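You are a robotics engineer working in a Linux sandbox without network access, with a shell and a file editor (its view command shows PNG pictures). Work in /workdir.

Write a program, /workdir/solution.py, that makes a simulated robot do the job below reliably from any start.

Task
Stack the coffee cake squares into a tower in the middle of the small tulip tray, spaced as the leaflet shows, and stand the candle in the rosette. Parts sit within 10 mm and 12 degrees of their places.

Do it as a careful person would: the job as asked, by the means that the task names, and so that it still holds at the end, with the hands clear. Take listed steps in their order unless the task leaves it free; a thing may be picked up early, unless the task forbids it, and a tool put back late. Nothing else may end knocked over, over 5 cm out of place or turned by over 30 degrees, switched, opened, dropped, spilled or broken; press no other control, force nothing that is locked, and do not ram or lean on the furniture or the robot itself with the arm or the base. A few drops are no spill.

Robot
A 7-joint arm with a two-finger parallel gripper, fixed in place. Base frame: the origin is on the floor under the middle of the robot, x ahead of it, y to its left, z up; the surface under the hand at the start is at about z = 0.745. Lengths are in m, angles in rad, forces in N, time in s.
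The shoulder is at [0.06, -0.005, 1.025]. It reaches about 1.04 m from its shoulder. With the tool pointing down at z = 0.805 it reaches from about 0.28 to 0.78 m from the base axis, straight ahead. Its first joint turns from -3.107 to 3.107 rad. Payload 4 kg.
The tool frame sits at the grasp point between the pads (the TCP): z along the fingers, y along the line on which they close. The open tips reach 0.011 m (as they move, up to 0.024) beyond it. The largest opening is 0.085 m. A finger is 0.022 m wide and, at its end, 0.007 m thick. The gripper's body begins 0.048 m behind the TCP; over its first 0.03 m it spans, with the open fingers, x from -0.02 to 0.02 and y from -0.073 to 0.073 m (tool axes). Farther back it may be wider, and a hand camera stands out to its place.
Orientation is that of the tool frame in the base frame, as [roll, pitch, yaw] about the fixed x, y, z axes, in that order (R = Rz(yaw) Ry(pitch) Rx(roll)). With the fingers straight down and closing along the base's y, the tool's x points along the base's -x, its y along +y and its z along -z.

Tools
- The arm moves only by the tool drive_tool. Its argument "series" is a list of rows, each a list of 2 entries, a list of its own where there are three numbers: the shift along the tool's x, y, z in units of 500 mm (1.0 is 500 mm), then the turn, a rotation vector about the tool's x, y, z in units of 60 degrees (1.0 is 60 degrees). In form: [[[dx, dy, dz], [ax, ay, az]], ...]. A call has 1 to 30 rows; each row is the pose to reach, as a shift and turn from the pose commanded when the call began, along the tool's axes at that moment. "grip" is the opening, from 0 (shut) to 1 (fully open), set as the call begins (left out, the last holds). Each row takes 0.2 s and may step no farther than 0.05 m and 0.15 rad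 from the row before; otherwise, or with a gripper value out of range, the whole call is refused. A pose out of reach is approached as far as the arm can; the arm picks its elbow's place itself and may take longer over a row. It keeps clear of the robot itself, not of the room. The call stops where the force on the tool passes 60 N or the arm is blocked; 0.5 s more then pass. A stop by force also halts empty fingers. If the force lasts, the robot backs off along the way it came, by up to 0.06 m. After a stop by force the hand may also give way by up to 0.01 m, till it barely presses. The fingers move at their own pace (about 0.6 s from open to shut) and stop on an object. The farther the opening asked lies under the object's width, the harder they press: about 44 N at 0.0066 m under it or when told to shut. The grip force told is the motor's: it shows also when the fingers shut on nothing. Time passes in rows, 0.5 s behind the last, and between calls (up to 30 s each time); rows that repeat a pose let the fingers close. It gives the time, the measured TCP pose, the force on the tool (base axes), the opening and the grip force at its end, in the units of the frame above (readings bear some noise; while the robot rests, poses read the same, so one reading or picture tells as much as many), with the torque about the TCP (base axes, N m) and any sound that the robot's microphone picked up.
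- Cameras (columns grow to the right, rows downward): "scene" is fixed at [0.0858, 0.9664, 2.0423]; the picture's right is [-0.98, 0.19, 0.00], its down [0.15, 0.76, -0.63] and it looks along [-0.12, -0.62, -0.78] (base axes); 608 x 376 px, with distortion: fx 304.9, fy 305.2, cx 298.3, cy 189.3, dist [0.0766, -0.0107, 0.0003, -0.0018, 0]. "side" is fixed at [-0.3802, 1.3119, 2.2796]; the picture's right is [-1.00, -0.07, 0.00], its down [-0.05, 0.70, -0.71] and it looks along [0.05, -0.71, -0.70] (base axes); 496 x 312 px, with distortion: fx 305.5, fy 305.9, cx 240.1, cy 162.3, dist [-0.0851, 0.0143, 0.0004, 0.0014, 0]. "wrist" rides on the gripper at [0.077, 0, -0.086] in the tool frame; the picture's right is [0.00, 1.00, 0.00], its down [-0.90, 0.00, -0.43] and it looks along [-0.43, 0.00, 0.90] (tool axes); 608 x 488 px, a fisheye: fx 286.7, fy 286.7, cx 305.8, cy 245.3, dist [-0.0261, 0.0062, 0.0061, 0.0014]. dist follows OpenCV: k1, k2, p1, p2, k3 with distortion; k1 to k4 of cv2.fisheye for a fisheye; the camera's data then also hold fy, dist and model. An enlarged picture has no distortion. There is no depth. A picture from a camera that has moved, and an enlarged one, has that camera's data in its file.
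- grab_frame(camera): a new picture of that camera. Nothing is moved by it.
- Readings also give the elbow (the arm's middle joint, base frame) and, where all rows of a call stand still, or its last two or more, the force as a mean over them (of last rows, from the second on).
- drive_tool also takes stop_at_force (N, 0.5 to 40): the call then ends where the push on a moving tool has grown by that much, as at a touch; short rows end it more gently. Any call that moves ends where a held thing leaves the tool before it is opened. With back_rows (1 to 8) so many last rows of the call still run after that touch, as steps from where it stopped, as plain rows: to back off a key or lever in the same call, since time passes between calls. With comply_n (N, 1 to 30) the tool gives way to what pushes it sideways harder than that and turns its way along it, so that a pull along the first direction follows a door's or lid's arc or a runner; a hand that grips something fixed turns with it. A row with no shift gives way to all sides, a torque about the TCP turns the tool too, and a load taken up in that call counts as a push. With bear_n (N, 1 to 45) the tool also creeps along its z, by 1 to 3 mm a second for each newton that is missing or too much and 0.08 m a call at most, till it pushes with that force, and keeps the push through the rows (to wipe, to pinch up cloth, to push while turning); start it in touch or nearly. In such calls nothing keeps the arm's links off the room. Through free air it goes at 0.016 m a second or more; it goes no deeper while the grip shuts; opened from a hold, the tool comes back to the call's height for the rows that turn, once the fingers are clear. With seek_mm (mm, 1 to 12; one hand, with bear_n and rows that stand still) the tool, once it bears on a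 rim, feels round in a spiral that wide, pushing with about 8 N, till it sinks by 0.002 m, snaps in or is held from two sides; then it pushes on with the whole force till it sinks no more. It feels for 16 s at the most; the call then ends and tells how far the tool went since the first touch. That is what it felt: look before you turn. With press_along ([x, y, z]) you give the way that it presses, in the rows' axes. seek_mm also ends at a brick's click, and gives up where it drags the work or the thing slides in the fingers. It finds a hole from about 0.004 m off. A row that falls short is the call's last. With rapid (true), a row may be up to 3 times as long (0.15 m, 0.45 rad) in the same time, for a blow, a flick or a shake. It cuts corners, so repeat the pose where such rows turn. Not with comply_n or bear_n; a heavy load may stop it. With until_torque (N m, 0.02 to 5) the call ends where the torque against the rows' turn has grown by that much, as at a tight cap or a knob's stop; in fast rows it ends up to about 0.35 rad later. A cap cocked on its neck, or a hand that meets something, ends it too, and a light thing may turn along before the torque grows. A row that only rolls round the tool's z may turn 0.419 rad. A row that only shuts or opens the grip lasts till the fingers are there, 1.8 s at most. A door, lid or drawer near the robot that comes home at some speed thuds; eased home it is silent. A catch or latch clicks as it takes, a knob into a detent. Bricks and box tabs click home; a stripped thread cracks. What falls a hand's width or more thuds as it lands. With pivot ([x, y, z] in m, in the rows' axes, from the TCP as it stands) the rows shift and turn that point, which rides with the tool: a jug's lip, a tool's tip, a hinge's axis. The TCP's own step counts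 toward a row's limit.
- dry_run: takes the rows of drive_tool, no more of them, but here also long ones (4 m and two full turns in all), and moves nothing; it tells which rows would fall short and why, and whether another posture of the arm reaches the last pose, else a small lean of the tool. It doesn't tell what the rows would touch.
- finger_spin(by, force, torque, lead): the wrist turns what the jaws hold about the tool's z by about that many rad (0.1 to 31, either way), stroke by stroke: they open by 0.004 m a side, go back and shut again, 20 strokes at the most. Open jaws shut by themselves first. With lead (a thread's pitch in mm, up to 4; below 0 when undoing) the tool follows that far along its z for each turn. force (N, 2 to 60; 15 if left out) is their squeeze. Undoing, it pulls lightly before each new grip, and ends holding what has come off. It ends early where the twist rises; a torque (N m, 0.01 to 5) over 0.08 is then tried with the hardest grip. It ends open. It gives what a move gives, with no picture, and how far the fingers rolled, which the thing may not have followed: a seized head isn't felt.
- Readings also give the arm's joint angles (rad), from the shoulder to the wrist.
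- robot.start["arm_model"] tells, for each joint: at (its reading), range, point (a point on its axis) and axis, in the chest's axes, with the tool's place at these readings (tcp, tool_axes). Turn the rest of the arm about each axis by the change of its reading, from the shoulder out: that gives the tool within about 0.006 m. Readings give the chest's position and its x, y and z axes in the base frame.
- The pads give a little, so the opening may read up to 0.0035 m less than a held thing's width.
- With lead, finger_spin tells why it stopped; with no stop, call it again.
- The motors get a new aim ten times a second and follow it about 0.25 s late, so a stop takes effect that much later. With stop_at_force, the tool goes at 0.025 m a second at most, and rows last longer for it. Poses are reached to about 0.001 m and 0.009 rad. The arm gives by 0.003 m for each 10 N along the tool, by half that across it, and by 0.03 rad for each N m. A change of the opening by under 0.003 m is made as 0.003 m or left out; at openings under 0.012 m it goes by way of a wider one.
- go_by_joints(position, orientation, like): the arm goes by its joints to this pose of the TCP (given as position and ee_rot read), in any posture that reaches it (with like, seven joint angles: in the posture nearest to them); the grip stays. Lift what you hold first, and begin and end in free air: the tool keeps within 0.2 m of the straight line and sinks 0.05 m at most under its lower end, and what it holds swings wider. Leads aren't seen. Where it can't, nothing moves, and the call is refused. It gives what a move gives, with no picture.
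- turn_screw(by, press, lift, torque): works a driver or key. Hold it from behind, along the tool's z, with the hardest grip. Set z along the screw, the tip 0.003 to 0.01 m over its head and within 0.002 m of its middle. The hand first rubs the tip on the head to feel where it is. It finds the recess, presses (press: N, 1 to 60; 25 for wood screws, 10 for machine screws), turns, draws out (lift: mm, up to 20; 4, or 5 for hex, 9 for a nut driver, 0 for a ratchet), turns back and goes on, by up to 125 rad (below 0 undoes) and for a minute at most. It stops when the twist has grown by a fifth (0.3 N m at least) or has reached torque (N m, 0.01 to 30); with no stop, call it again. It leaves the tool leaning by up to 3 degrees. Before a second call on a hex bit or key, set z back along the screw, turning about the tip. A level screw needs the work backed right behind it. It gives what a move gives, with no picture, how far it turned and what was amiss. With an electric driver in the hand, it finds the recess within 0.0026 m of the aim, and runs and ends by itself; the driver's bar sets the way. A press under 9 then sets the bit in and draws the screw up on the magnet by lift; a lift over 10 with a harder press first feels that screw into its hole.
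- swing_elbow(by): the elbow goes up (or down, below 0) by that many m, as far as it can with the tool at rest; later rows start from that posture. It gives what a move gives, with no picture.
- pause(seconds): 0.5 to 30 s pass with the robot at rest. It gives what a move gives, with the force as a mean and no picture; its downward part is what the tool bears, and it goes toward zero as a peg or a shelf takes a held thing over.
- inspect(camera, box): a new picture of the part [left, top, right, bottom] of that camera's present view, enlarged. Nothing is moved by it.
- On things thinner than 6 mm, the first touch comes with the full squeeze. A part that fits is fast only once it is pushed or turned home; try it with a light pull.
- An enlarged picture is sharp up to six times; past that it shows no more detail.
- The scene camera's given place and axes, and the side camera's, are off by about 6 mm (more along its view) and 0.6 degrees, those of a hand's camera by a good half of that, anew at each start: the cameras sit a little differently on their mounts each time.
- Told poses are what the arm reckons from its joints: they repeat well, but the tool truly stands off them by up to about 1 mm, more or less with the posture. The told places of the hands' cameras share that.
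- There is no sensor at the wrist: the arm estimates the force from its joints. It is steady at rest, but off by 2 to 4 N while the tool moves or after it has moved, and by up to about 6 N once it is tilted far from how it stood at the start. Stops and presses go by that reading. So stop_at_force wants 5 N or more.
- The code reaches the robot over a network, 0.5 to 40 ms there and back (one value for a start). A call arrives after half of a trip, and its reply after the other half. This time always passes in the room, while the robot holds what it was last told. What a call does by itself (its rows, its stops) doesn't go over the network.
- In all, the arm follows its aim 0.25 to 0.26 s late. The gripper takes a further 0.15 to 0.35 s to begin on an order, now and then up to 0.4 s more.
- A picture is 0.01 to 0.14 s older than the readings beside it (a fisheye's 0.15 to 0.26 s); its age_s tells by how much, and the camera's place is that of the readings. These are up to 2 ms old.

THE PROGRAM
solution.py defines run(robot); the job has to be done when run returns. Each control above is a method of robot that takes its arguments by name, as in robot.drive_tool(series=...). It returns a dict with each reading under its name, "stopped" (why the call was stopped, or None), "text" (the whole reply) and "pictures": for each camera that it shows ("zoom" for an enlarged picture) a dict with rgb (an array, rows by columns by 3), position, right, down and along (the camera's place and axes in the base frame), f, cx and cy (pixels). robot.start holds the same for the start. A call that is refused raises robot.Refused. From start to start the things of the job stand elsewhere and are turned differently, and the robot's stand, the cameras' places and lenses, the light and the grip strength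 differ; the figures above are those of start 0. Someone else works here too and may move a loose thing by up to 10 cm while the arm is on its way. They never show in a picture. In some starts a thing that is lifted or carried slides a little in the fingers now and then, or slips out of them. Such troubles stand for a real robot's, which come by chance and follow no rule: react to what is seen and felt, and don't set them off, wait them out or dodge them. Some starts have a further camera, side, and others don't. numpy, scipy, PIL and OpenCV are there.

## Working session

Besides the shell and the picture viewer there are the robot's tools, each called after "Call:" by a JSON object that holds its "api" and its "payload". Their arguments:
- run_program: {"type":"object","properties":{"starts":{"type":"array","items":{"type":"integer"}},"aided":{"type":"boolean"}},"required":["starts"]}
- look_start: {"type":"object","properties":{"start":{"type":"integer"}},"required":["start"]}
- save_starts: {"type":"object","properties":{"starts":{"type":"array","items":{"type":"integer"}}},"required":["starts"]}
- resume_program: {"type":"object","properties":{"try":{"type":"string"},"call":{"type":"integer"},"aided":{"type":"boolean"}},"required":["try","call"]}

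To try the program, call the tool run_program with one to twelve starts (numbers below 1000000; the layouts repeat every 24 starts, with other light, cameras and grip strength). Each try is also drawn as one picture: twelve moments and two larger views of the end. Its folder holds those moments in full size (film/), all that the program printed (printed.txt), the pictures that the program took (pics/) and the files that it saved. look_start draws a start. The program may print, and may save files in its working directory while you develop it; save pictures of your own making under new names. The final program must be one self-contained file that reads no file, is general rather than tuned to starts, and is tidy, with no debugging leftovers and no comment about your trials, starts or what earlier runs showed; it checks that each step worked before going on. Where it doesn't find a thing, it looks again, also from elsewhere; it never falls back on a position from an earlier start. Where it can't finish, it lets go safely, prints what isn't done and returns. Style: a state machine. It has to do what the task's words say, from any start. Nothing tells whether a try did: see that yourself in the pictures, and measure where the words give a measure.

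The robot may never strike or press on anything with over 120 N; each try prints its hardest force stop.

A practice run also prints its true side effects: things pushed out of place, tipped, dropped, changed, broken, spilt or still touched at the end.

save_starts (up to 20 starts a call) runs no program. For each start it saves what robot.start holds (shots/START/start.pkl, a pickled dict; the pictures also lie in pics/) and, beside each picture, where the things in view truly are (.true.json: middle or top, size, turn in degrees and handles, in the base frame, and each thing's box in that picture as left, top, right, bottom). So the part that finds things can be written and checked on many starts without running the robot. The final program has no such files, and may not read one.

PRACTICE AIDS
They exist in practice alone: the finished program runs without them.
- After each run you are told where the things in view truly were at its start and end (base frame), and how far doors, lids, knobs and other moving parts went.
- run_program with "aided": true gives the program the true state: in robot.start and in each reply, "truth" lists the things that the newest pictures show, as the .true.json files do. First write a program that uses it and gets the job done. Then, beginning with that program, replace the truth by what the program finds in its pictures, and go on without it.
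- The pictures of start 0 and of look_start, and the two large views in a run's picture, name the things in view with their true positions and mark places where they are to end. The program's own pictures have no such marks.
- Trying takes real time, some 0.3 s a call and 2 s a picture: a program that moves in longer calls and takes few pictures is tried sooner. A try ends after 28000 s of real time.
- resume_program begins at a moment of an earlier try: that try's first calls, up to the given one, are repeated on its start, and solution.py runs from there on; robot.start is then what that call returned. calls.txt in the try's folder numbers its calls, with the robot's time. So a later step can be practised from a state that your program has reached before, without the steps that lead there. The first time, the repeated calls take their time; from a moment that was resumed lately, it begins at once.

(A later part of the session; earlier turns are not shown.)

View /workdir/v/stop5031b.png

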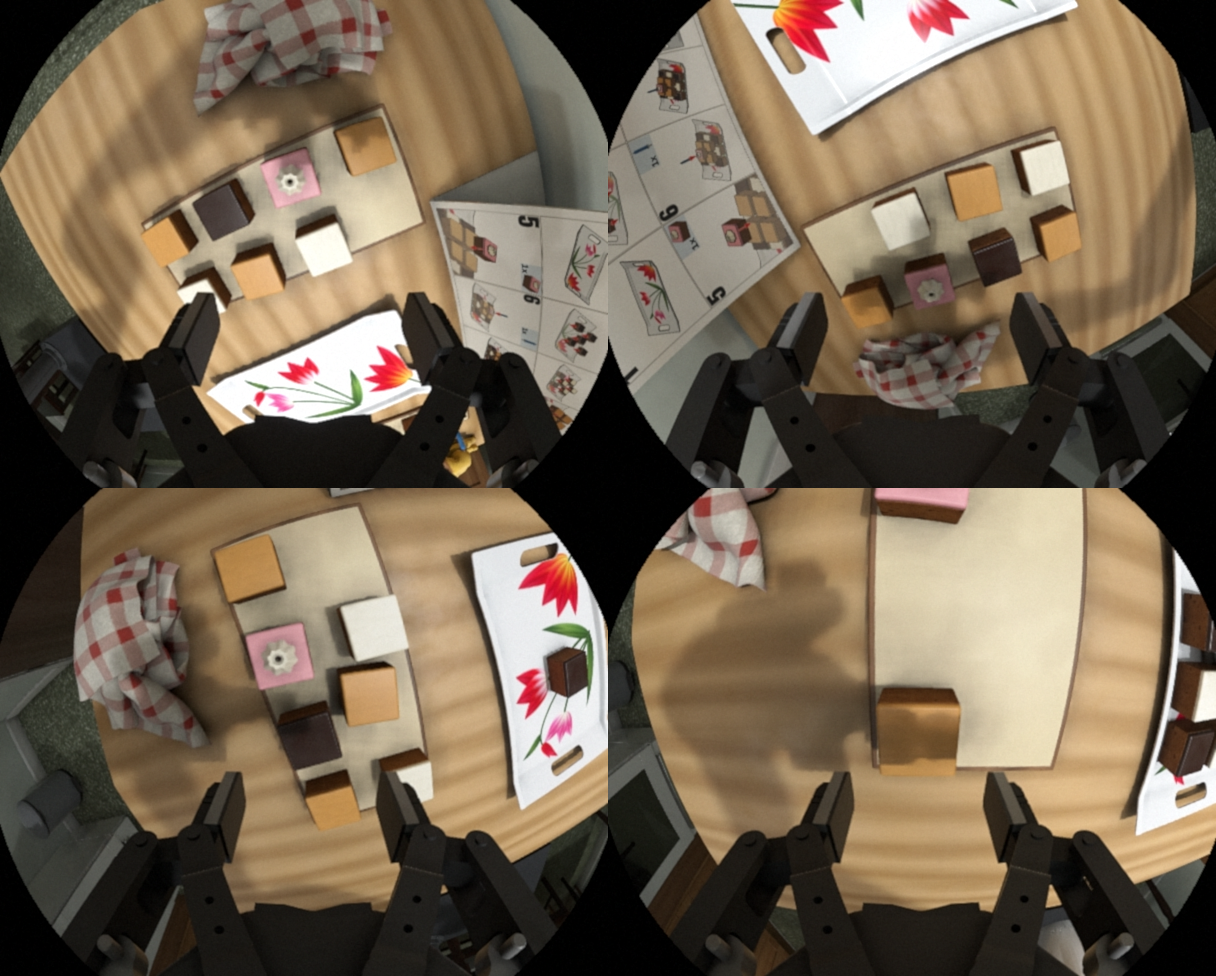

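```bash
cd /workdir; cp -r src src_bak6; cp solution.py solution_v044.py.bak; cat src/a_things.py
```

```text
"""Builds the cake tower of the leaflet on the tulip tray and stands the candle in its rosette.

Everything is found with the wrist camera by fitting shape models to its pictures. The job runs as
a state machine (class Job) that plans each move anew from what was last seen.
"""
from collections import Counter
from dataclasses import dataclass, replace
from functools import lru_cache
from itertools import product

import cv2
import numpy as np
from scipy.ndimage import maximum_filter
from scipy.spatial.transform import Rotation

UP = np.array([0.0, 0.0, 1.0])
TABLE_HEIGHT = 0.745
WORK_AREA = np.array([[0.28, -0.62], [0.84, 0.62]])
BACK_LIMIT, BACK_SLOPE = 0.778, 0.5     # the hand stays before this leaning plane, clear of the leaflet

CAKE_HALF = np.array([0.024, 0.024, 0.018])
ROSETTE_HALF = np.array([0.013, 0.013, 0.007])
KINDS = ("chocolate", "white", "coffee", "rosette")

# Heights along the candle from the point where it is gripped, and its radii.
SPIKE_TIP, COLLAR_FOOT, COLLAR_TOP, SHOULDER, WAX_TOP, WICK_TOP = -0.053, -0.035, -0.0315, 0.0235, 0.0275, 0.034
SPIKE_RADIUS, WAX_RADIUS, COLLAR_RADIUS, HOLDER_RADIUS = 0.002, 0.005, 0.007, 0.014
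CANDLE_SEAT = 0.07      # from the rosette square's centre up to that point of the seated candle

TRAY_HALF = np.array([0.1665, 0.113])
TRAY_FLOOR, TRAY_SIDE, TRAY_END, TRAY_RAMP = 0.004, 0.0138, 0.033, 0.127

# The leaflet's places in building order: kind, offsets in pitches along the tray's axes, layer.
PITCH = 0.064
PLACES = ([("chocolate", 0, 0, 0)]
          + [("chocolate", i, j, 0) for i, j in product((1, -1), repeat=2)]
          + [("white", i, j, 0) for i, j in ((1, 0), (-1, 0), (0, 1), (0, -1))]
          + [("coffee", i, j, 1) for i, j in product((0.5, -0.5), repeat=2)]
          + [("rosette", 0, 0, 2), ("candle", 0, 0, 3)])
NEEDED = Counter(kind for kind, *_ in PLACES)


# ---------------------------------------------------------------- shapes

def unit(vector):
    return vector / (np.linalg.norm(vector, axis=-1, keepdims=True) + 1e-15)


def wrap(angle, period=2 * np.pi):
    return (angle + period / 2) % period - period / 2


def ramp(value, zero, one):
    return np.clip((value - zero) / (one - zero), 0, 1)


def band(value, rise, full, fall, zero):
    return ramp(value, rise, full) * ramp(value, zero, fall)


def turn(vector):
    return Rotation.from_rotvec(vector).as_matrix()


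@dataclass(frozen=True, eq=False)
class Frame:
    """A place and three axes (the columns of `axes`)."""
    centre: np.ndarray
    axes: np.ndarray

    def out(self, points):
        return np.asarray(points) @ self.axes.T + self.centre

    def local(self, points):
        return (np.asarray(points) - self.centre) @ self.axes

    def shifted(self, shift):
        return replace(self, centre=self.centre + shift)

    def nudged(self, step, axes=np.eye(3)):
        """Shifted by step[:3] and turned about its centre by step[3:6], both along `axes`."""
        return replace(self, centre=self.centre + axes @ step[:3], axes=turn(axes @ step[3:6]) @ self.axes)

    def carried(self, before, after):
        """Where it ends if it rides with a frame that goes from `before` to `after`."""
        return replace(self, centre=after.out(before.local(self.centre)),
                       axes=after.axes @ before.axes.T @ self.axes)

    @property
    def yaw(self):
        return np.arctan2(self.axes[1, 0], self.axes[0, 0])

    @property
    def tilt(self):
        return np.arccos(np.clip(self.axes[2, 2], -1, 1))


@dataclass(frozen=True, eq=False)
class Box(Frame):
    half: np.ndarray

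    @property
    def boxes(self):
        return [self]

    @property
    def height(self):
        """From its centre to its highest or lowest corner."""
        return np.abs(self.axes[2]) @ self.half

    def entry(self, origin, rays):
        """How far along each ray the box begins; infinite where the ray misses it."""
        start, along = self.local(origin), rays @ self.axes + 1e-9
        low, high = (-self.half - start) / along, (self.half - start) / along
        near, far = np.minimum(low, high).max(-1), np.maximum(low, high).min(-1)
        return np.where((near < far) & (far > 0), near, np.inf)

    def distance(self, points):
        """Signed distance of points from the box, negative inside."""
        beyond = np.abs(self.local(points)) - self.half
        return np.linalg.norm(np.maximum(beyond, 0), axis=-1) + np.minimum(beyond.max(-1), 0)

    def column(self):
        """The upright box that holds this one and all the space below it."""
        x, y, _ = self.axes[:, np.abs(self.axes[2]).argmin()]
        axes = turn(UP * np.arctan2(y, x))
        return Box(self.centre - UP, axes, np.abs(axes.T @ self.axes) @ self.half + UP)

    def skin(self, spacing):
        """Points all over its faces."""
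        lines = [np.linspace(-h, h, int(np.ceil(2 * h / spacing)) + 1) for h in self.half]
        grid = np.stack(np.meshgrid(*lines), -1).reshape(-1, 3)
        return self.out(grid[np.isclose(np.abs(grid), self.half).any(1)])


def cake_faces():
    """Normal and corners (anticlockwise from outside) of the icing, the foot and the four sides, and
    points on the strip of icing that tops each side. The corners are where the rounded edges appear to be."""
    half, foot, icing, top = 0.0235, -0.0164, 0.0152, 0.0183
    square = half * np.array([[1, -1, 0], [1, 1, 0], [-1, 1, 0], [-1, -1, 0]])
    side = square[[0, 1, 1, 0]] + np.outer([foot, foot, icing, icing], UP)
    strip = np.linspace([half, -0.75 * half, (icing + top) / 2], [half, 0.75 * half, (icing + top) / 2], 8)
    quarters = [turn(UP * k * np.pi / 2) for k in range(4)]
    normals = [UP, -UP] + [quarter[:, 0] for quarter in quarters]
    corners = [square + UP * top, square[::-1] + UP * foot] + [side @ quarter.T for quarter in quarters]
    return np.array(normals), np.array(corners), np.array([strip @ quarter.T for quarter in quarters])


FACE_NORMALS, FACE_CORNERS, ICING_STRIPS = cake_faces()
FACE_MIDDLES = FACE_CORNERS.mean(1)
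FACE_SAMPLES = FACE_MIDDLES[:, None] + 0.78 * (
    np.concatenate([FACE_CORNERS, (FACE_CORNERS + np.roll(FACE_CORNERS, 1, 1)) / 2], 1) - FACE_MIDDLES[:, None])
PATCHES, PATCH_NORMALS = np.vstack([FACE_SAMPLES, ICING_STRIPS]), np.vstack([FACE_NORMALS, FACE_NORMALS[2:]])
PATCH_ICED = np.array([True] + [False] * 5 + [True] * 4)
EDGE_WAYS = np.roll(FACE_CORNERS, -1, 1) - FACE_CORNERS
EDGE_POINTS = FACE_CORNERS[:, :, None] + EDGE_WAYS[:, :, None] * np.linspace(0.12, 0.88, 8)[:, None]
EDGE_NEIGHBOURS = (np.cross(EDGE_WAYS, FACE_NORMALS[:, None]) @ FACE_NORMALS.T).argmax(-1)


@dataclass(frozen=True, eq=False)
class Cake(Frame):
    """A cake square; its z axis leaves through the icing. `scale` is its shape under a grip."""
    kind: str
    scale: tuple = (1, 1, 1)

    def pinched(self, way, opening):
        dent = max(0, 1 - opening / (2 * CAKE_HALF[0]))
        return replace(self, scale=tuple(1 - dent * np.abs(way @ self.axes)))

    @property
    def body(self):
        return Box(self.centre, self.axes, CAKE_HALF)

    @property
    def boxes(self):
        rosette = Box(self.out(UP * (CAKE_HALF[2] + ROSETTE_HALF[2])), self.axes, ROSETTE_HALF)
        return [self.body, rosette] if self.kind == "rosette" else [self.body]

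    def outline(self, eye):
        """Edge points, their directions, whether `eye` sees them, and the sign of the step outward."""
        facing = (unit(self.local(eye) - FACE_MIDDLES) * FACE_NORMALS).sum(1)
        shown = (facing[:, None] > 0.03) & (facing[EDGE_NEIGHBOURS] < 0.03)
        shown[2:, 2] = (facing[2:] > 0.1) & (self.kind != "chocolate")
        sign = np.ones((6, 4))
        sign[0] = self.kind == "chocolate"
        count = EDGE_POINTS.shape[2]
        return (self.out(EDGE_POINTS.reshape(-1, 3) * self.scale),
                np.repeat(EDGE_WAYS.reshape(-1, 3) @ self.axes.T, count, 0),
                np.repeat(shown, count), np.repeat(sign, count))


# The candle's round edges: height, radius, and the (outward, upward) normals of the two faces that meet there.
CANDLE_RINGS = np.array([[COLLAR_FOOT, COLLAR_RADIUS, 0, -1, 1, 0],
                         [COLLAR_TOP, COLLAR_RADIUS, 1, 0, 0, 1],
                         [COLLAR_TOP, WAX_RADIUS, 0, 1, 1, 0],
                         [SHOULDER, WAX_RADIUS, 1, 0, 0.8, 0.6],
                         [WAX_TOP, SPIKE_RADIUS, 0.8, 0.6, 0, 1]])
CANDLE_FLANKS = np.array([(height, WAX_RADIUS) for height in np.linspace(COLLAR_TOP + 0.004, SHOULDER - 0.002, 12)]
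                         + [(height, SPIKE_RADIUS) for height in SPIKE_TIP + np.array([0.004, 0.007, 0.01])])


def spokes(angles):
    return np.stack([np.cos(angles), np.sin(angles), np.zeros_like(angles)], -1)


@dataclass(frozen=True, eq=False)
class Candle(Frame):
    """The candle; its z axis leaves through the wick."""
    kind = "candle"

    def pinched(self, way, opening):
        return self

    def part(self, low, high, radius):
        return Box(self.out(UP * (low + high) / 2), self.axes, np.array([radius, radius, (high - low) / 2]))

    @property
    def body(self):
        return self.part(COLLAR_FOOT, WICK_TOP, WAX_RADIUS)

    @property
    def holder(self):
        return self.part(SPIKE_TIP, COLLAR_FOOT - 0.002, HOLDER_RADIUS)

    @property
    def boxes(self):
        return [self.body]

    def outline(self, eye):
        eye = self.local(eye)
        off_axis = np.hypot(*eye[:2]) + 1e-9
        heights, radii = np.tile(CANDLE_FLANKS, (2, 1)).T
        grazing = np.repeat([1, -1], len(CANDLE_FLANKS)) * np.arccos(np.minimum(radii / off_axis, 1))
        flanks = spokes(np.arctan2(eye[1], eye[0]) + grazing) * radii[:, None] + np.outer(heights, UP)
        outward = spokes(np.linspace(0, 2 * np.pi, 14, endpoint=False))
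        height, radius, *normals = CANDLE_RINGS.T[..., None, None]
        rings = outward * radius + UP * height
        lower, upper = (((eye - rings) * (outward * across + UP * along)).sum(-1) > 0
                        for across, along in (normals[:2], normals[2:]))
        shown = lower != upper
        shown[1] &= outward @ eye > -0.6 * off_axis
        shown[2] = lower[2] & upper[2]
        points = np.vstack([flanks, rings.reshape(-1, 3)])
        ways = np.vstack([np.tile(UP, (len(flanks), 1)), np.tile(np.cross(UP, outward), (len(rings), 1))])
        return (self.out(points), ways @ self.axes.T,
                np.r_[np.full(len(flanks), off_axis > 3 * WAX_RADIUS), shown.ravel()], np.zeros(len(points)))


def name_of(thing):
    return thing.kind if thing.kind == "candle" else f"{thing.kind} square"


def tray_rim():
    """Points round the rim, anticlockwise from above, and the rim's direction at each."""
    def half_rim(lead):
        x = np.linspace(0.16, -0.16, 41) - lead
        y = np.linspace(0.105, -0.105, 27) - lead
        height = np.interp(np.abs(x), [TRAY_RAMP, TRAY_HALF[0]], [TRAY_SIDE, TRAY_END - 0.001])
        points = np.vstack([np.c_[x, np.full_like(x, TRAY_HALF[1]), height],
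                            np.c_[np.full_like(y, -TRAY_HALF[0]), y, np.full_like(y, TRAY_END)]])
        return np.vstack([points, points * [-1, -1, 1]])
    return half_rim(0), unit(half_rim(0.001) - half_rim(0))


RIM_POINTS, RIM_WAYS = tray_rim()


class Tray(Frame):
    """The tray; its centre lies on the table and its x axis runs lengthwise."""

    def holds(self, thing):
        return (np.abs(self.local(thing.centre)[:2]) < TRAY_HALF).all()

    @property
    def boxes(self):
        """The rim: low sides, and ends that rise in steps."""
        length, width = TRAY_HALF
        steps = np.linspace([TRAY_RAMP - 0.005, 2 * TRAY_FLOOR], [length - 0.008, TRAY_END], 6)
        spans = [(-length, width - 0.014, TRAY_SIDE)] + [(x, -width, top) for x, top in steps]
        return [Box(self.out(np.array([side * (length + x), side * (width + y), top]) / 2), self.axes,
                    np.array([length - x, width - y, top]) / 2) for x, y, top in spans for side in (1, -1)]

    def outline(self, eye):
        return (self.out(RIM_POINTS), RIM_WAYS @ self.axes.T, np.ones(len(RIM_POINTS), bool),
                -np.ones(len(RIM_POINTS)))


def finger_reach(opening):
    """How far the finger tips stand beyond the TCP."""
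    return 0.0235 - 2.6 * (opening - 0.015) ** 2


def hand_boxes(tool, opening):
    """Pads, their backs, the knuckles, the gripper's body and the camera."""
    tip, y = finger_reach(opening), opening / 2
    finger = [(-0.011, 0.011, y, y + 0.007, tip - 0.038, tip),
              (-0.0075, 0.0075, y + 0.007, y + 0.0135, tip - 0.043, tip - 0.006),
              (-0.0195, 0.0195, 0.8 * y + 0.004, y + 0.013, tip - 0.064, tip - 0.042),
              (-0.014, 0.014, y + 0.013, y + 0.032, tip - 0.068, tip - 0.046)]
    spans = finger + [(x0, x1, -y1, -y0, z0, z1) for x0, x1, y0, y1, z0, z1 in finger] + [
        (-0.02, 0.02, -0.073, 0.073, -0.1, -0.048),
        (-0.058, 0.04, -0.045, 0.045, -0.2, -0.085),
        (0.06, 0.1, -0.02, 0.02, -0.12, -0.075)]
    spans = np.reshape(spans, (-1, 3, 2))
    return [Box(tool.out(span.mean(1)), tool.axes, (span[:, 1] - span[:, 0]) / 2) for span in spans]
```

```bash
cd /workdir; cat src/b_vision.py
```

```text
# ---------------------------------------------------------------- pictures

SPONGE, TRAY_WHITE, CANDLE_BLUE = range(len(KINDS), len(KINDS) + 3)
FIELD_OF_VIEW = 1.0


def colour_classes(rgb, white):
    """How well each pixel suits each icing (in the order of KINDS), sponge, tray and candle."""
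    smooth = cv2.GaussianBlur(rgb, (0, 0), 1.2)
    log = np.log(np.minimum(smooth / white, 255 / white.max()) + 4)
    red, yellow = log[..., 0] - log[..., 1], log[..., 1] - log[..., 2]
    warmth, orange, glare = red + yellow, red - 0.5 * yellow, ramp(smooth.max(2), 238, 250)
    rows, columns = red.shape
    light = log[..., 0] - np.log(np.percentile(rgb[rows // 12:3 * rows // 5, columns // 6:-columns // 6], 75) + 4)
    return np.dstack([
        band(yellow - 0.55 * red, -0.16, -0.08, 0.06, 0.15) * ramp(red, -0.04, 0.04) * ramp(light, 0, -0.6),
        band(yellow + 0.07 * glare, 0, 0.05, 0.2, 0.27) * band(orange, -0.15, -0.09, 0.01, 0.05)
        * ramp(light + 3 * yellow, -0.8, -0.4),
        (0.4 * ramp(yellow, 0.17, 0.26) + 0.6 * ramp(yellow + 0.1 * glare, 0.39, 0.5))
        * ramp(orange + 0.2 * glare, -0.15, -0.08) * ramp(orange, 0.14, 0.07),
        band(red + 0.05 * glare, 0.07, 0.15, 0.5, 0.65) * band(yellow, -0.15, -0.08, 0.05, 0.12)
        * ramp(light, -1.3, -0.8),
        band(orange, 0.03, 0.1, 0.52, 0.67) * ramp(warmth, 0.35, 0.7)
        * ramp(light - 0.45 * band(orange, 0.07, 0.13, 0.26, 0.34), -0.1, -0.5),
        ramp(np.abs(warmth), 0.22, 0.12) * ramp(np.abs(red), 0.15, 0.09) * ramp(light, -1.3, -0.9),
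        ramp(warmth, -0.15, -0.4) * ramp(yellow, -0.03, -0.1) * ramp(log[..., 2], 3.0, 3.4)])


def lens_radius(angle, distortion):
    """Distance from the picture's centre, in focal lengths, of a ray at `angle` from the axis."""
    if distortion is None:
        return np.tan(np.minimum(angle, 1.3))
    square = angle * angle
    k1, k2, k3, k4 = distortion
    return angle * (1 + square * (k1 + square * (k2 + square * (k3 + square * k4))))


@lru_cache(maxsize=4)
def pixel_rays(shape, focal, middle, distortion):
    """The ray of every second pixel, in the camera's axes."""
    rows, columns = np.mgrid[:shape[0]:2, :shape[1]:2] + 0.5
    offset = np.dstack([columns - middle[0], rows - middle[1]]) / focal
    angles = np.linspace(0, 1.3, 400)
    angle = np.interp(np.linalg.norm(offset, axis=2), lens_radius(angles, distortion), angles)
    return np.dstack([unit(offset + 1e-9) * np.sin(angle)[..., None], np.cos(angle)])


class View:
    """One picture of the wrist camera; `mount` corrects its told place and axes, `white` its colour cast."""

    def __init__(self, picture, hand, mount, white):
        self.rgb = np.asarray(picture["rgb"], np.float32)[..., :3]
        self.focal, self.middle = float(picture["f"]), (float(picture["cx"]), float(picture["cy"]))
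        fisheye = picture.get("model") == "fisheye"
        self.distortion = tuple(float(k) for k in picture["dist"]) if fisheye else None
        axes = Rotation.from_matrix(np.array([picture[name] for name in ("right", "down", "along")]).T).as_matrix()
        self.told = Frame(np.array(picture["position"], float), axes)
        self.camera = self.told.nudged(mount, self.told.axes)
        self.classes = colour_classes(self.rgb, white)
        smooth = cv2.GaussianBlur(self.rgb, (0, 0), 0.9)
        level = cv2.GaussianBlur(self.rgb.mean(2), (0, 0), 6)[..., None] + 25
        self.slopes = [cv2.Sobel(smooth, cv2.CV_32F, *way, ksize=1) / level for way in ((1, 0), (0, 1))]
        rays = pixel_rays(self.rgb.shape[:2], self.focal, self.middle, self.distortion)
        self.rays = rays @ self.camera.axes.T
        self.free = np.where(rays[..., 2] > np.cos(FIELD_OF_VIEW), np.inf, 0)
        self.free[[0, -1]] = self.free[:, [0, -1]] = 0
        self.hide(hand)

    def hide(self, boxes):
        self.free = self.depth(boxes)

    def depth(self, boxes):
        """How far each ray gets before it meets the hand or one of the boxes."""
        depth = self.free.copy()
        for box in boxes:
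            box = replace(box, half=box.half + 0.0015)
            way = box.centre - self.camera.centre
            spread = way @ way - box.half @ box.half
            near = self.rays @ way > (np.sqrt(spread) if spread > 0 else -np.inf)
            depth[near] = np.minimum(depth[near], box.entry(self.camera.centre, self.rays[near]))
        return depth

    def project(self, points, camera=None):
        x, y, z = np.moveaxis((camera or self.camera).local(points).astype(np.float32), -1, 0)
        off_axis = np.sqrt(x * x + y * y) + 1e-9
        scale = self.focal * lens_radius(np.minimum(np.arctan2(off_axis, z), 1.5), self.distortion) / off_axis
        return np.stack([x * scale + self.middle[0], y * scale + self.middle[1]], -1)

    def lookup(self, points, depth):
        """Row and column of each point, and whether nothing hides it."""
        pixels = self.project(points) + 0.5
        row = np.clip(pixels[..., 1], 0, self.rgb.shape[0] - 1).astype(int)
        column = np.clip(pixels[..., 0], 0, self.rgb.shape[1] - 1).astype(int)
        way = points - self.camera.centre
        return row, column, np.einsum("...i,...i", way, way) < depth[row // 2, column // 2] ** 2

    def find_edges(self, pixels, normals, sign, reach):
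        """Offset along each normal (pixels) of the best colour step within reach, and its strength."""
        steps = np.linspace(-1, 1, 41)
        spots = (pixels[:, None] + normals[:, None] * (reach[:, None] * steps)[..., None]).astype(np.float32)
        across = sum(cv2.remap(slope, spots[..., 0], spots[..., 1], cv2.INTER_CUBIC) * normals[:, axis, None, None]
                     for axis, slope in enumerate(self.slopes))
        strength = np.linalg.norm(across, axis=2) * np.where(across.sum(2) * sign[:, None] < 0, 0.35, 1)
        peaks = np.zeros_like(strength)
        inner = strength[:, 1:-1]
        peaks[:, 1:-1] = inner * ((inner >= strength[:, :-2]) & (inner >= strength[:, 2:]))
        best = (np.sqrt(peaks) * (1 - 0.5 * steps ** 2)).argmax(1)
        return steps[best] * reach, peaks[np.arange(len(best)), best]


def sights_of(views, others=()):
    """Pairs each view with its depth picture of the other things."""
    boxes = [box for thing in others for box in thing.boxes]
    return [(view, view.depth(boxes)) for view in views]


@dataclass
class Fit:
    """A fitted thing, its steps from the guess, the share of its edges found, and their number."""
    thing: Frame
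    step: np.ndarray
    support: float
    points: int


def fit_outline(make, sights, spread, reaches, camera=lambda step, view: view.camera):
    """Lays the outline of make(step) on the edges in the pictures; `spread` is each step's prior."""
    spread = np.asarray(spread, float)
    step, support, points = np.zeros(len(spread)), 0.0, 0
    for reach in reaches:
        probes = [step] + list(step + 0.01 * np.diag(spread))
        things = [make(probe) for probe in probes]
        rows, misses, weights = [], [], []
        for view, depth in sights:
            eye = view.camera.centre
            spots, ways, shown, sign = things[0].outline(eye)
            shown = shown & view.lookup(spots, depth)[2]
            if not shown.any():
                continue
            pixels = np.array([view.project(thing.outline(eye)[0][shown], camera(probe, view))
                               for probe, thing in zip(probes, things)], float)
            ahead = view.project(spots[shown] + 0.002 * unit(ways[shown]), camera(step, view))
            normals = unit(ahead - pixels[0] + 1e-9) @ np.array([[0, 1], [-1, 0]])
            scale = view.focal / np.linalg.norm(spots[shown] - eye, axis=1)
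            offset, strength = view.find_edges(pixels[0], normals, sign[shown], 1.5 + reach * scale)
            noise = 0.5 + 0.0004 * scale
            rows.append(((pixels[1:] - pixels[0]) * normals).sum(2).T / 0.01 / noise[:, None])
            misses.append(offset / noise)
            weights.append(ramp(strength, 0.03, 0.12))
        if not rows:
            return Fit(make(step), step, 0.0, 0)
        rows, misses, weights = np.vstack(rows), np.concatenate(misses), np.concatenate(weights)
        change = np.zeros(len(step))
        for tolerance in np.geomspace(max(reach / 0.001, 1.2), 1.2, 6):
            trust = weights / (1 + ((misses - rows @ change) / tolerance) ** 2)
            change = np.linalg.solve((rows.T * trust) @ rows + np.eye(len(step)),
                                     rows.T @ (trust * misses) - step / spread)
        step = step + change * spread
        support, points = np.mean(weights * (np.abs(misses - rows @ change) < 1.5)), len(rows)
    return Fit(make(step), step, support, points)


# ---------------------------------------------------------------- finding the tray

def grid_over(area, spacing, height):
    x, y = (np.arange(low, high + spacing / 2, spacing) for low, high in np.transpose(area))
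    return np.stack(np.meshgrid(x, y, [height], indexing="ij"), -1)[:, :, 0]


def fit_tray(tray, sights, spread=(0.01, 0.01, 0.1), reaches=(0.008, 0.004, 0.002)):
    return fit_outline(lambda s: tray.nudged(np.array([s[0], s[1], 0, 0, 0, s[2]])), sights, spread, reaches)


def search_tray(sights, table):
    """The best fit of a rim that is white within and not white without."""
    spacing = 0.004
    ground = grid_over(WORK_AREA + [[-0.2], [0.2]], spacing, table + (TRAY_SIDE + TRAY_END) / 2)
    white = np.zeros(ground.shape[:2], np.float32)
    for view, depth in sights:
        row, column, seen = view.lookup(ground, depth)
        white += seen * (view.classes[row, column, TRAY_WHITE] - 0.5)
    around = grid_over([[-0.224] * 2, [0.224] * 2], spacing, 0)
    yaws, scores = np.radians(np.arange(-90, 90, 3)), []
    for yaw in yaws:
        beyond = (np.abs(around @ turn(UP * yaw))[..., :2] - TRAY_HALF).max(-1)
        kernel = -np.sign(beyond) * (np.abs(beyond) < 0.016)
        scores.append(cv2.filter2D(white, -1, kernel.astype(np.float32), borderType=cv2.BORDER_CONSTANT))
    k, i, j = np.unravel_index(np.argmax(scores), np.shape(scores))
    return fit_tray(Tray(np.r_[ground[i, j, :2], table], turn(UP * yaws[k])), sights)


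def calibrate(tray, views):
    """Fits the tray's place (steps 0 to 3) and the camera's mounting (steps 4 to 9) together."""
    return fit_outline(lambda s: tray.nudged(np.array([s[0], s[1], s[2], 0, 0, s[3]])), sights_of(views),
                       [0.02, 0.02, 0.0003, 0.1] + [0.002] * 3 + [0.004] * 3, (0.014, 0.01, 0.006, 0.003, 0.002),
                       lambda s, view: view.told.nudged(s[4:], view.told.axes))


def colour_cast(tray, views):
    """The colour that the camera gives to the tray's plain white, where that is not overexposed."""
    floor = tray.out(grid_over(np.outer([-0.9, 0.9], TRAY_HALF), 0.004, TRAY_FLOOR))
    colours = [np.ones((10, 3))]
    for view in views:
        smooth = cv2.GaussianBlur(view.rgb, (0, 0), 1.2)
        pale = (smooth.min(2) > 0.7 * smooth.max(2)) & (smooth.max(2) < 248)
        plain = cv2.erode(pale.astype(np.uint8), np.ones((5, 5))) > 0
        row, column, seen = view.lookup(floor, view.free)
        colours.append(smooth[row, column][seen & plain[row, column]])
    colours = np.vstack(colours)
    return np.median(colours / colours.mean(1, keepdims=True), axis=0).astype(np.float32)


# ---------------------------------------------------------------- finding cakes and the candle

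# How far a pose may be off, along and about three axes.
AT_REST = np.array([0.003, 0.003, 0.001, 0.01, 0.01, 0.06])
FLAT = np.array([0.003, 0.003, 0.003, 0.002, 0.002, 0.06])
ANY_TILT = np.array([0.003, 0.003, 0.003, 0.06, 0.06, 0.06])
ROUGHLY = np.array([0.005, 0.005, 0.002, 0.01, 0.01, 0.12])
TUMBLED = np.array([0.006, 0.006, 0.006, 0.2, 0.2, 0.2])
IN_HAND = np.array([0.002, 0.001, 0.004, 0.015, 0.06, 0.03])
SLID = np.array([0.005, 0.001, 0.008, 0.02, 0.25, 0.03])


def cake_colours(centres, axes, sights):
    """How well cakes at these poses show sponge together with each icing, and sponge alone.

    Icing shows its colour where it faces up, so on a tumbled cake its strip counts for more than its face."""
    turned = np.broadcast_to(np.swapaxes(axes, -1, -2), (len(centres), 3, 3))
    middles, normals = centres[:, None] + PATCHES.mean(1) @ turned, PATCH_NORMALS @ turned
    worth = np.c_[ramp(normals[:, 0, 2], -0.3, 0.6), np.ones((len(centres), 5)),
                  0.3 * ramp(normals[:, 6:, 2], 0.4, 0.8)]
    in_sight, matches = np.zeros(worth.shape), np.zeros(worth.shape + (SPONGE + 1,))
    for view, depth in sights:
        way = view.camera.centre - middles
        distance = np.linalg.norm(way, axis=2)
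        weight = worth * np.clip((way * normals).sum(2) / distance - 0.15, 0, 0.5) * 0.3 / np.maximum(distance, 0.15)
        pose, patch = np.nonzero(weight)
        row, column, seen = view.lookup(centres[pose, None] + PATCHES[patch] @ turned[pose], depth)
        share = seen * weight[pose, patch, None] / seen.shape[1]
        in_sight[pose, patch] += share.sum(1)
        matches[pose, patch] += np.einsum("psk,ps->pk", view.classes[row, column, :SPONGE + 1], share)
    sponge, sides = matches[:, ~PATCH_ICED, SPONGE:].sum(1), in_sight[:, ~PATCH_ICED, None].sum(1)
    icing, tops = matches[:, PATCH_ICED, :SPONGE].sum(1), in_sight[:, PATCH_ICED, None].sum(1)
    iced = ramp((icing + 0.04) / (tops + 0.1), 0, 0.4)
    return (2 * sponge + icing) / (2 * sides + tops + 0.1) * (0.5 + 0.5 * iced), sponge / (sides + 0.05)


def candle_colours(centres, axes, sights):
    """How well candles at these poses show as a blue stripe."""
    upward = axes[..., None, :, 2]
    spine = centres[:, None] + np.linspace(COLLAR_TOP + 0.003, SHOULDER, 9)[:, None] * upward
    blue, in_sight = np.zeros(len(centres)), np.zeros(len(centres))
    for view, depth in sights:
        aside = 1.9 * WAX_RADIUS * unit(np.cross(spine - view.camera.centre, upward) + 1e-9)
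        row, column, seen = view.lookup(np.stack([spine, spine + aside, spine - aside]), depth)
        middle, left, right = view.classes[row, column, CANDLE_BLUE]
        blue += (seen[0] * (middle - (left + right) / 2)).mean(1)
        in_sight += seen[0].mean(1)
    return blue / (in_sight + 0.1)


def colour_scores(thing, centres, axes, sights):
    """For each kind that such a thing may be, how well it shows its colours at these poses."""
    if thing.kind == "candle":
        return {"candle": candle_colours(centres, axes, sights)}
    return dict(zip(KINDS, cake_colours(centres, axes, sights)[0].T))


def climb(thing, sights, spread, axes=np.eye(3), rounds=6):
    """The pose near this one whose colours suit best, by sampling ever more narrowly."""
    random = np.random.default_rng(0)
    mean, spread = np.zeros(6), np.array(spread, float)
    for _ in range(rounds):
        steps = mean + spread * random.standard_normal((250, 6))
        scores = colour_scores(thing, thing.centre + steps[:, :3] @ axes.T,
                               turn(steps[:, 3:] @ axes.T) @ thing.axes, sights)[thing.kind]
        best = steps[np.argsort(scores)[-25:]]
        mean, spread = best.mean(0), 0.25 * spread + 0.85 * best.std(0)
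    return thing.nudged(mean, axes)


@dataclass
class Sighting:
    """A cake or the candle with the evidence for it."""
    thing: Frame
    colours: dict
    support: float
    points: int

    @property
    def colour(self):
        return self.colours[self.thing.kind]

    @property
    def merit(self):
        return self.colour + self.support if self.points >= 12 else 0.0

    @property
    def sure(self):
        outlined = self.support > 0.9 and self.points >= 36
        return (self.merit > 1.05 and self.support > 0.62 and (self.colour > 0.25 or outlined)
                and self.colour > max(self.colours.values()) - 0.2)


def sight(thing, sights, spread, axes=np.eye(3)):
    """Fits the thing to the pictures, from a pose that is right to a few millimetres."""
    fit = fit_outline(lambda step: thing.nudged(step, axes), sights, spread, (0.004, 0.0025, 0.0015))
    scores = colour_scores(thing, fit.thing.centre[None], fit.thing.axes, sights)
    return Sighting(fit.thing, {kind: score[0] for kind, score in scores.items()}, fit.support, fit.points)


def best_of(sightings):
    return max(sightings, key=lambda sighting: sighting.merit)


def sight_near(thing, sights, spread, axes=np.eye(3), span=(0, 1)):
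    """Like sight, but where the fit is poor it also starts from around, along the axes in `span`."""
    sighting = sight(thing, sights, spread, axes)
    if sighting.support > 0.75:
        return sighting
    starts = [thing.shifted(axes[:, span] @ step) for step in product((-0.006, 0, 0.006), repeat=2) if any(step)]
    best = best_of([sighting] + [sight(start, sights, spread, axes) for start in starts])
    return sighting if sighting.sure and sighting.merit > best.merit - 0.12 else best


def sight_resting(thing, sights):
    """Fits a thing that lies somewhere; a cake that lies nearly flat on a face is taken to lie flat."""
    sighting = sight_near(thing, sights, ANY_TILT)
    faces = np.vstack([sighting.thing.axes.T, -sighting.thing.axes.T])
    top = faces[faces[:, 2].argmax()]
    if thing.kind == "candle" or top[2] < np.cos(0.25):
        return sighting
    flat = sight_near(sighting.thing.nudged(np.r_[0, 0, 0, np.cross(top, UP)]), sights, FLAT)
    return flat if flat.merit > sighting.merit - 0.08 else sighting


def overlap(thing, others):
    """How deep the thing would stand in the others."""
    inner = np.vstack([thing.body.skin(0.012), thing.centre])
    return max([-box.distance(inner).min() for other in others for box in other.boxes], default=-1)


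def tipped(tips, ways):
    """Upright, and tipped by each of the angles in so many ways."""
    level_axes = spokes(np.linspace(0, 2 * np.pi, ways, endpoint=False))
    return [np.eye(3)] + [turn(tip * axis) for tip in tips for axis in level_axes]


QUARTER_TURN = turn(np.outer(np.radians(np.arange(0, 90, 15)), UP))
CAKE_POSTURES = tipped((0.7, np.pi / 2, 2.4), 4) + [turn([np.pi, 0, 0])]
CANDLE_POSTURES = tipped((0.7, np.pi / 2), 16)


def cake_seeds(sights, area, feet, postures, kinds, others):
    """For each posture, the poses of a coarse grid that stand out by their colours, best first."""
    columns = [KINDS.index(kind) for kind in kinds]
    ground = np.array([grid_over(area, 0.009, foot) for foot in feet])
    middles = ground + UP * CAKE_HALF[2]
    vacant, borne = np.ones(ground.shape[:3], bool), ground[..., 2] == feet[0]
    for box in (box for thing in others for box in thing.boxes):
        vacant &= box.distance(middles) > 0.012
        borne |= box.distance(ground) < 0.025
    likely = vacant & borne
    likely[likely] = cake_colours(middles[likely], np.eye(3), sights)[1][:, 0] > 0.12
    for posture in postures:
        attitudes, centres = QUARTER_TURN @ posture, ground + UP * Box(UP, posture, CAKE_HALF).height
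        scores = np.zeros(likely.shape + (len(attitudes), len(kinds)))
        for k, axes in enumerate(attitudes):
            colours, sponge = cake_colours(centres[likely], axes, sights)
            scores[likely, k] = colours[:, columns] * ramp(sponge, 0, 0.4)
        best, seeds = scores.max((3, 4)), []
        peaks = zip(*np.nonzero((best == maximum_filter(best, (1, 5, 5))) & (best > 0.35)))
        for peak in sorted(peaks, key=lambda peak: -best[peak]):
            k, kind = np.unravel_index(scores[peak].argmax(), scores.shape[3:])
            seeds.append(Cake(centres[peak], attitudes[k], kinds[kind]))
        yield seeds


def rests(cake, table, others):
    """Whether it lies on the table, a board, the tray or other cakes, as a picture of a cake would not."""
    foot = cake.centre[2] - cake.body.height - table
    return foot > -0.007 and (foot < 0.015 or overlap(cake.shifted(-0.005 * UP), others) > 0)


def find_cakes(views, area, table, known, missing, thorough):
    """The missing cakes that lie in the area: upright ones and, if thorough, stacked and tumbled ones."""
    found, missing = [], +Counter({kind: missing[kind] for kind in KINDS})
    levels = table + np.array([0.007, 0.042, 0.076])
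    passes = [(levels[:1], CAKE_POSTURES[:1], ROUGHLY, 6), (levels, CAKE_POSTURES[:1], ROUGHLY, 6),
              (levels, CAKE_POSTURES, TUMBLED, 1)]
    for feet, postures, spread, extra in passes if thorough else passes[:1]:
        if not missing:
            break
        sights = sights_of(views, known + found)
        rough = [sight(climb(seed, sights, spread), sights, ANY_TILT)
                 for seeds in cake_seeds(sights, area, feet, postures, list(missing), known + found)
                 for seed in seeds[:2 * sum(missing.values()) + extra]]
        for guess in sorted(rough, key=lambda sighting: -sighting.merit):
            if missing and guess.merit > 0.75 and overlap(guess.thing, known + found) < 0.008:
                cake = replace(guess.thing, kind=max(missing, key=guess.colours.get))
                sighting = sight_resting(cake, sights_of(views, known + found))
                clear = sighting.colour > 0.45 and (sighting.support > 0.78 or sighting.thing.tilt < 0.2)
                if sighting.sure and clear and rests(sighting.thing, table, known + found):
                    found.append(sighting.thing)
                    missing -= Counter([cake.kind])
    return found


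def either_way(candle):
    """The candle and, unless it stands, the same stripe with the wick at the other end."""
    reverse = candle.nudged(np.array([0, 0, COLLAR_TOP + WAX_TOP, np.pi, 0, 0]), candle.axes)
    return [way for way in (candle, reverse) if way.tilt < 2.6]


def find_candle(views, area, table, known):
    """The candle, standing or lying, as a list of one; empty if the pictures don't show it."""
    sights = sights_of(views, known)
    heights = table + np.array([0.007, 0.016, 0.03, 0.045, 0.06, 0.08, 0.1, 0.12, 0.14, 0.16])
    spots = np.vstack([grid_over(area, 0.005, height).reshape(-1, 3) for height in heights])
    blue, in_sight = np.zeros(len(spots)), np.full(len(spots), 0.5)
    for view, depth in sights:
        row, column, seen = view.lookup(spots, depth)
        blue += seen * view.classes[row, column, CANDLE_BLUE]
        in_sight += seen
    spots = spots[np.argsort(-blue / in_sight)[:3000]]
    scores = np.array([candle_colours(spots, axes, sights) for axes in CANDLE_POSTURES])
    sightings = []
    for _ in range(4):
        k, i = np.unravel_index(scores.argmax(), scores.shape)
        scores[:, np.linalg.norm(spots - spots[i], axis=1) < 0.02] = -1
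        rough = climb(Candle(spots[i], CANDLE_POSTURES[k]), sights, TUMBLED)
        sightings += [sight(way, sights, ANY_TILT) for way in either_way(rough)]
    best = best_of(sightings)
    return [best.thing] if best.sure else []
```

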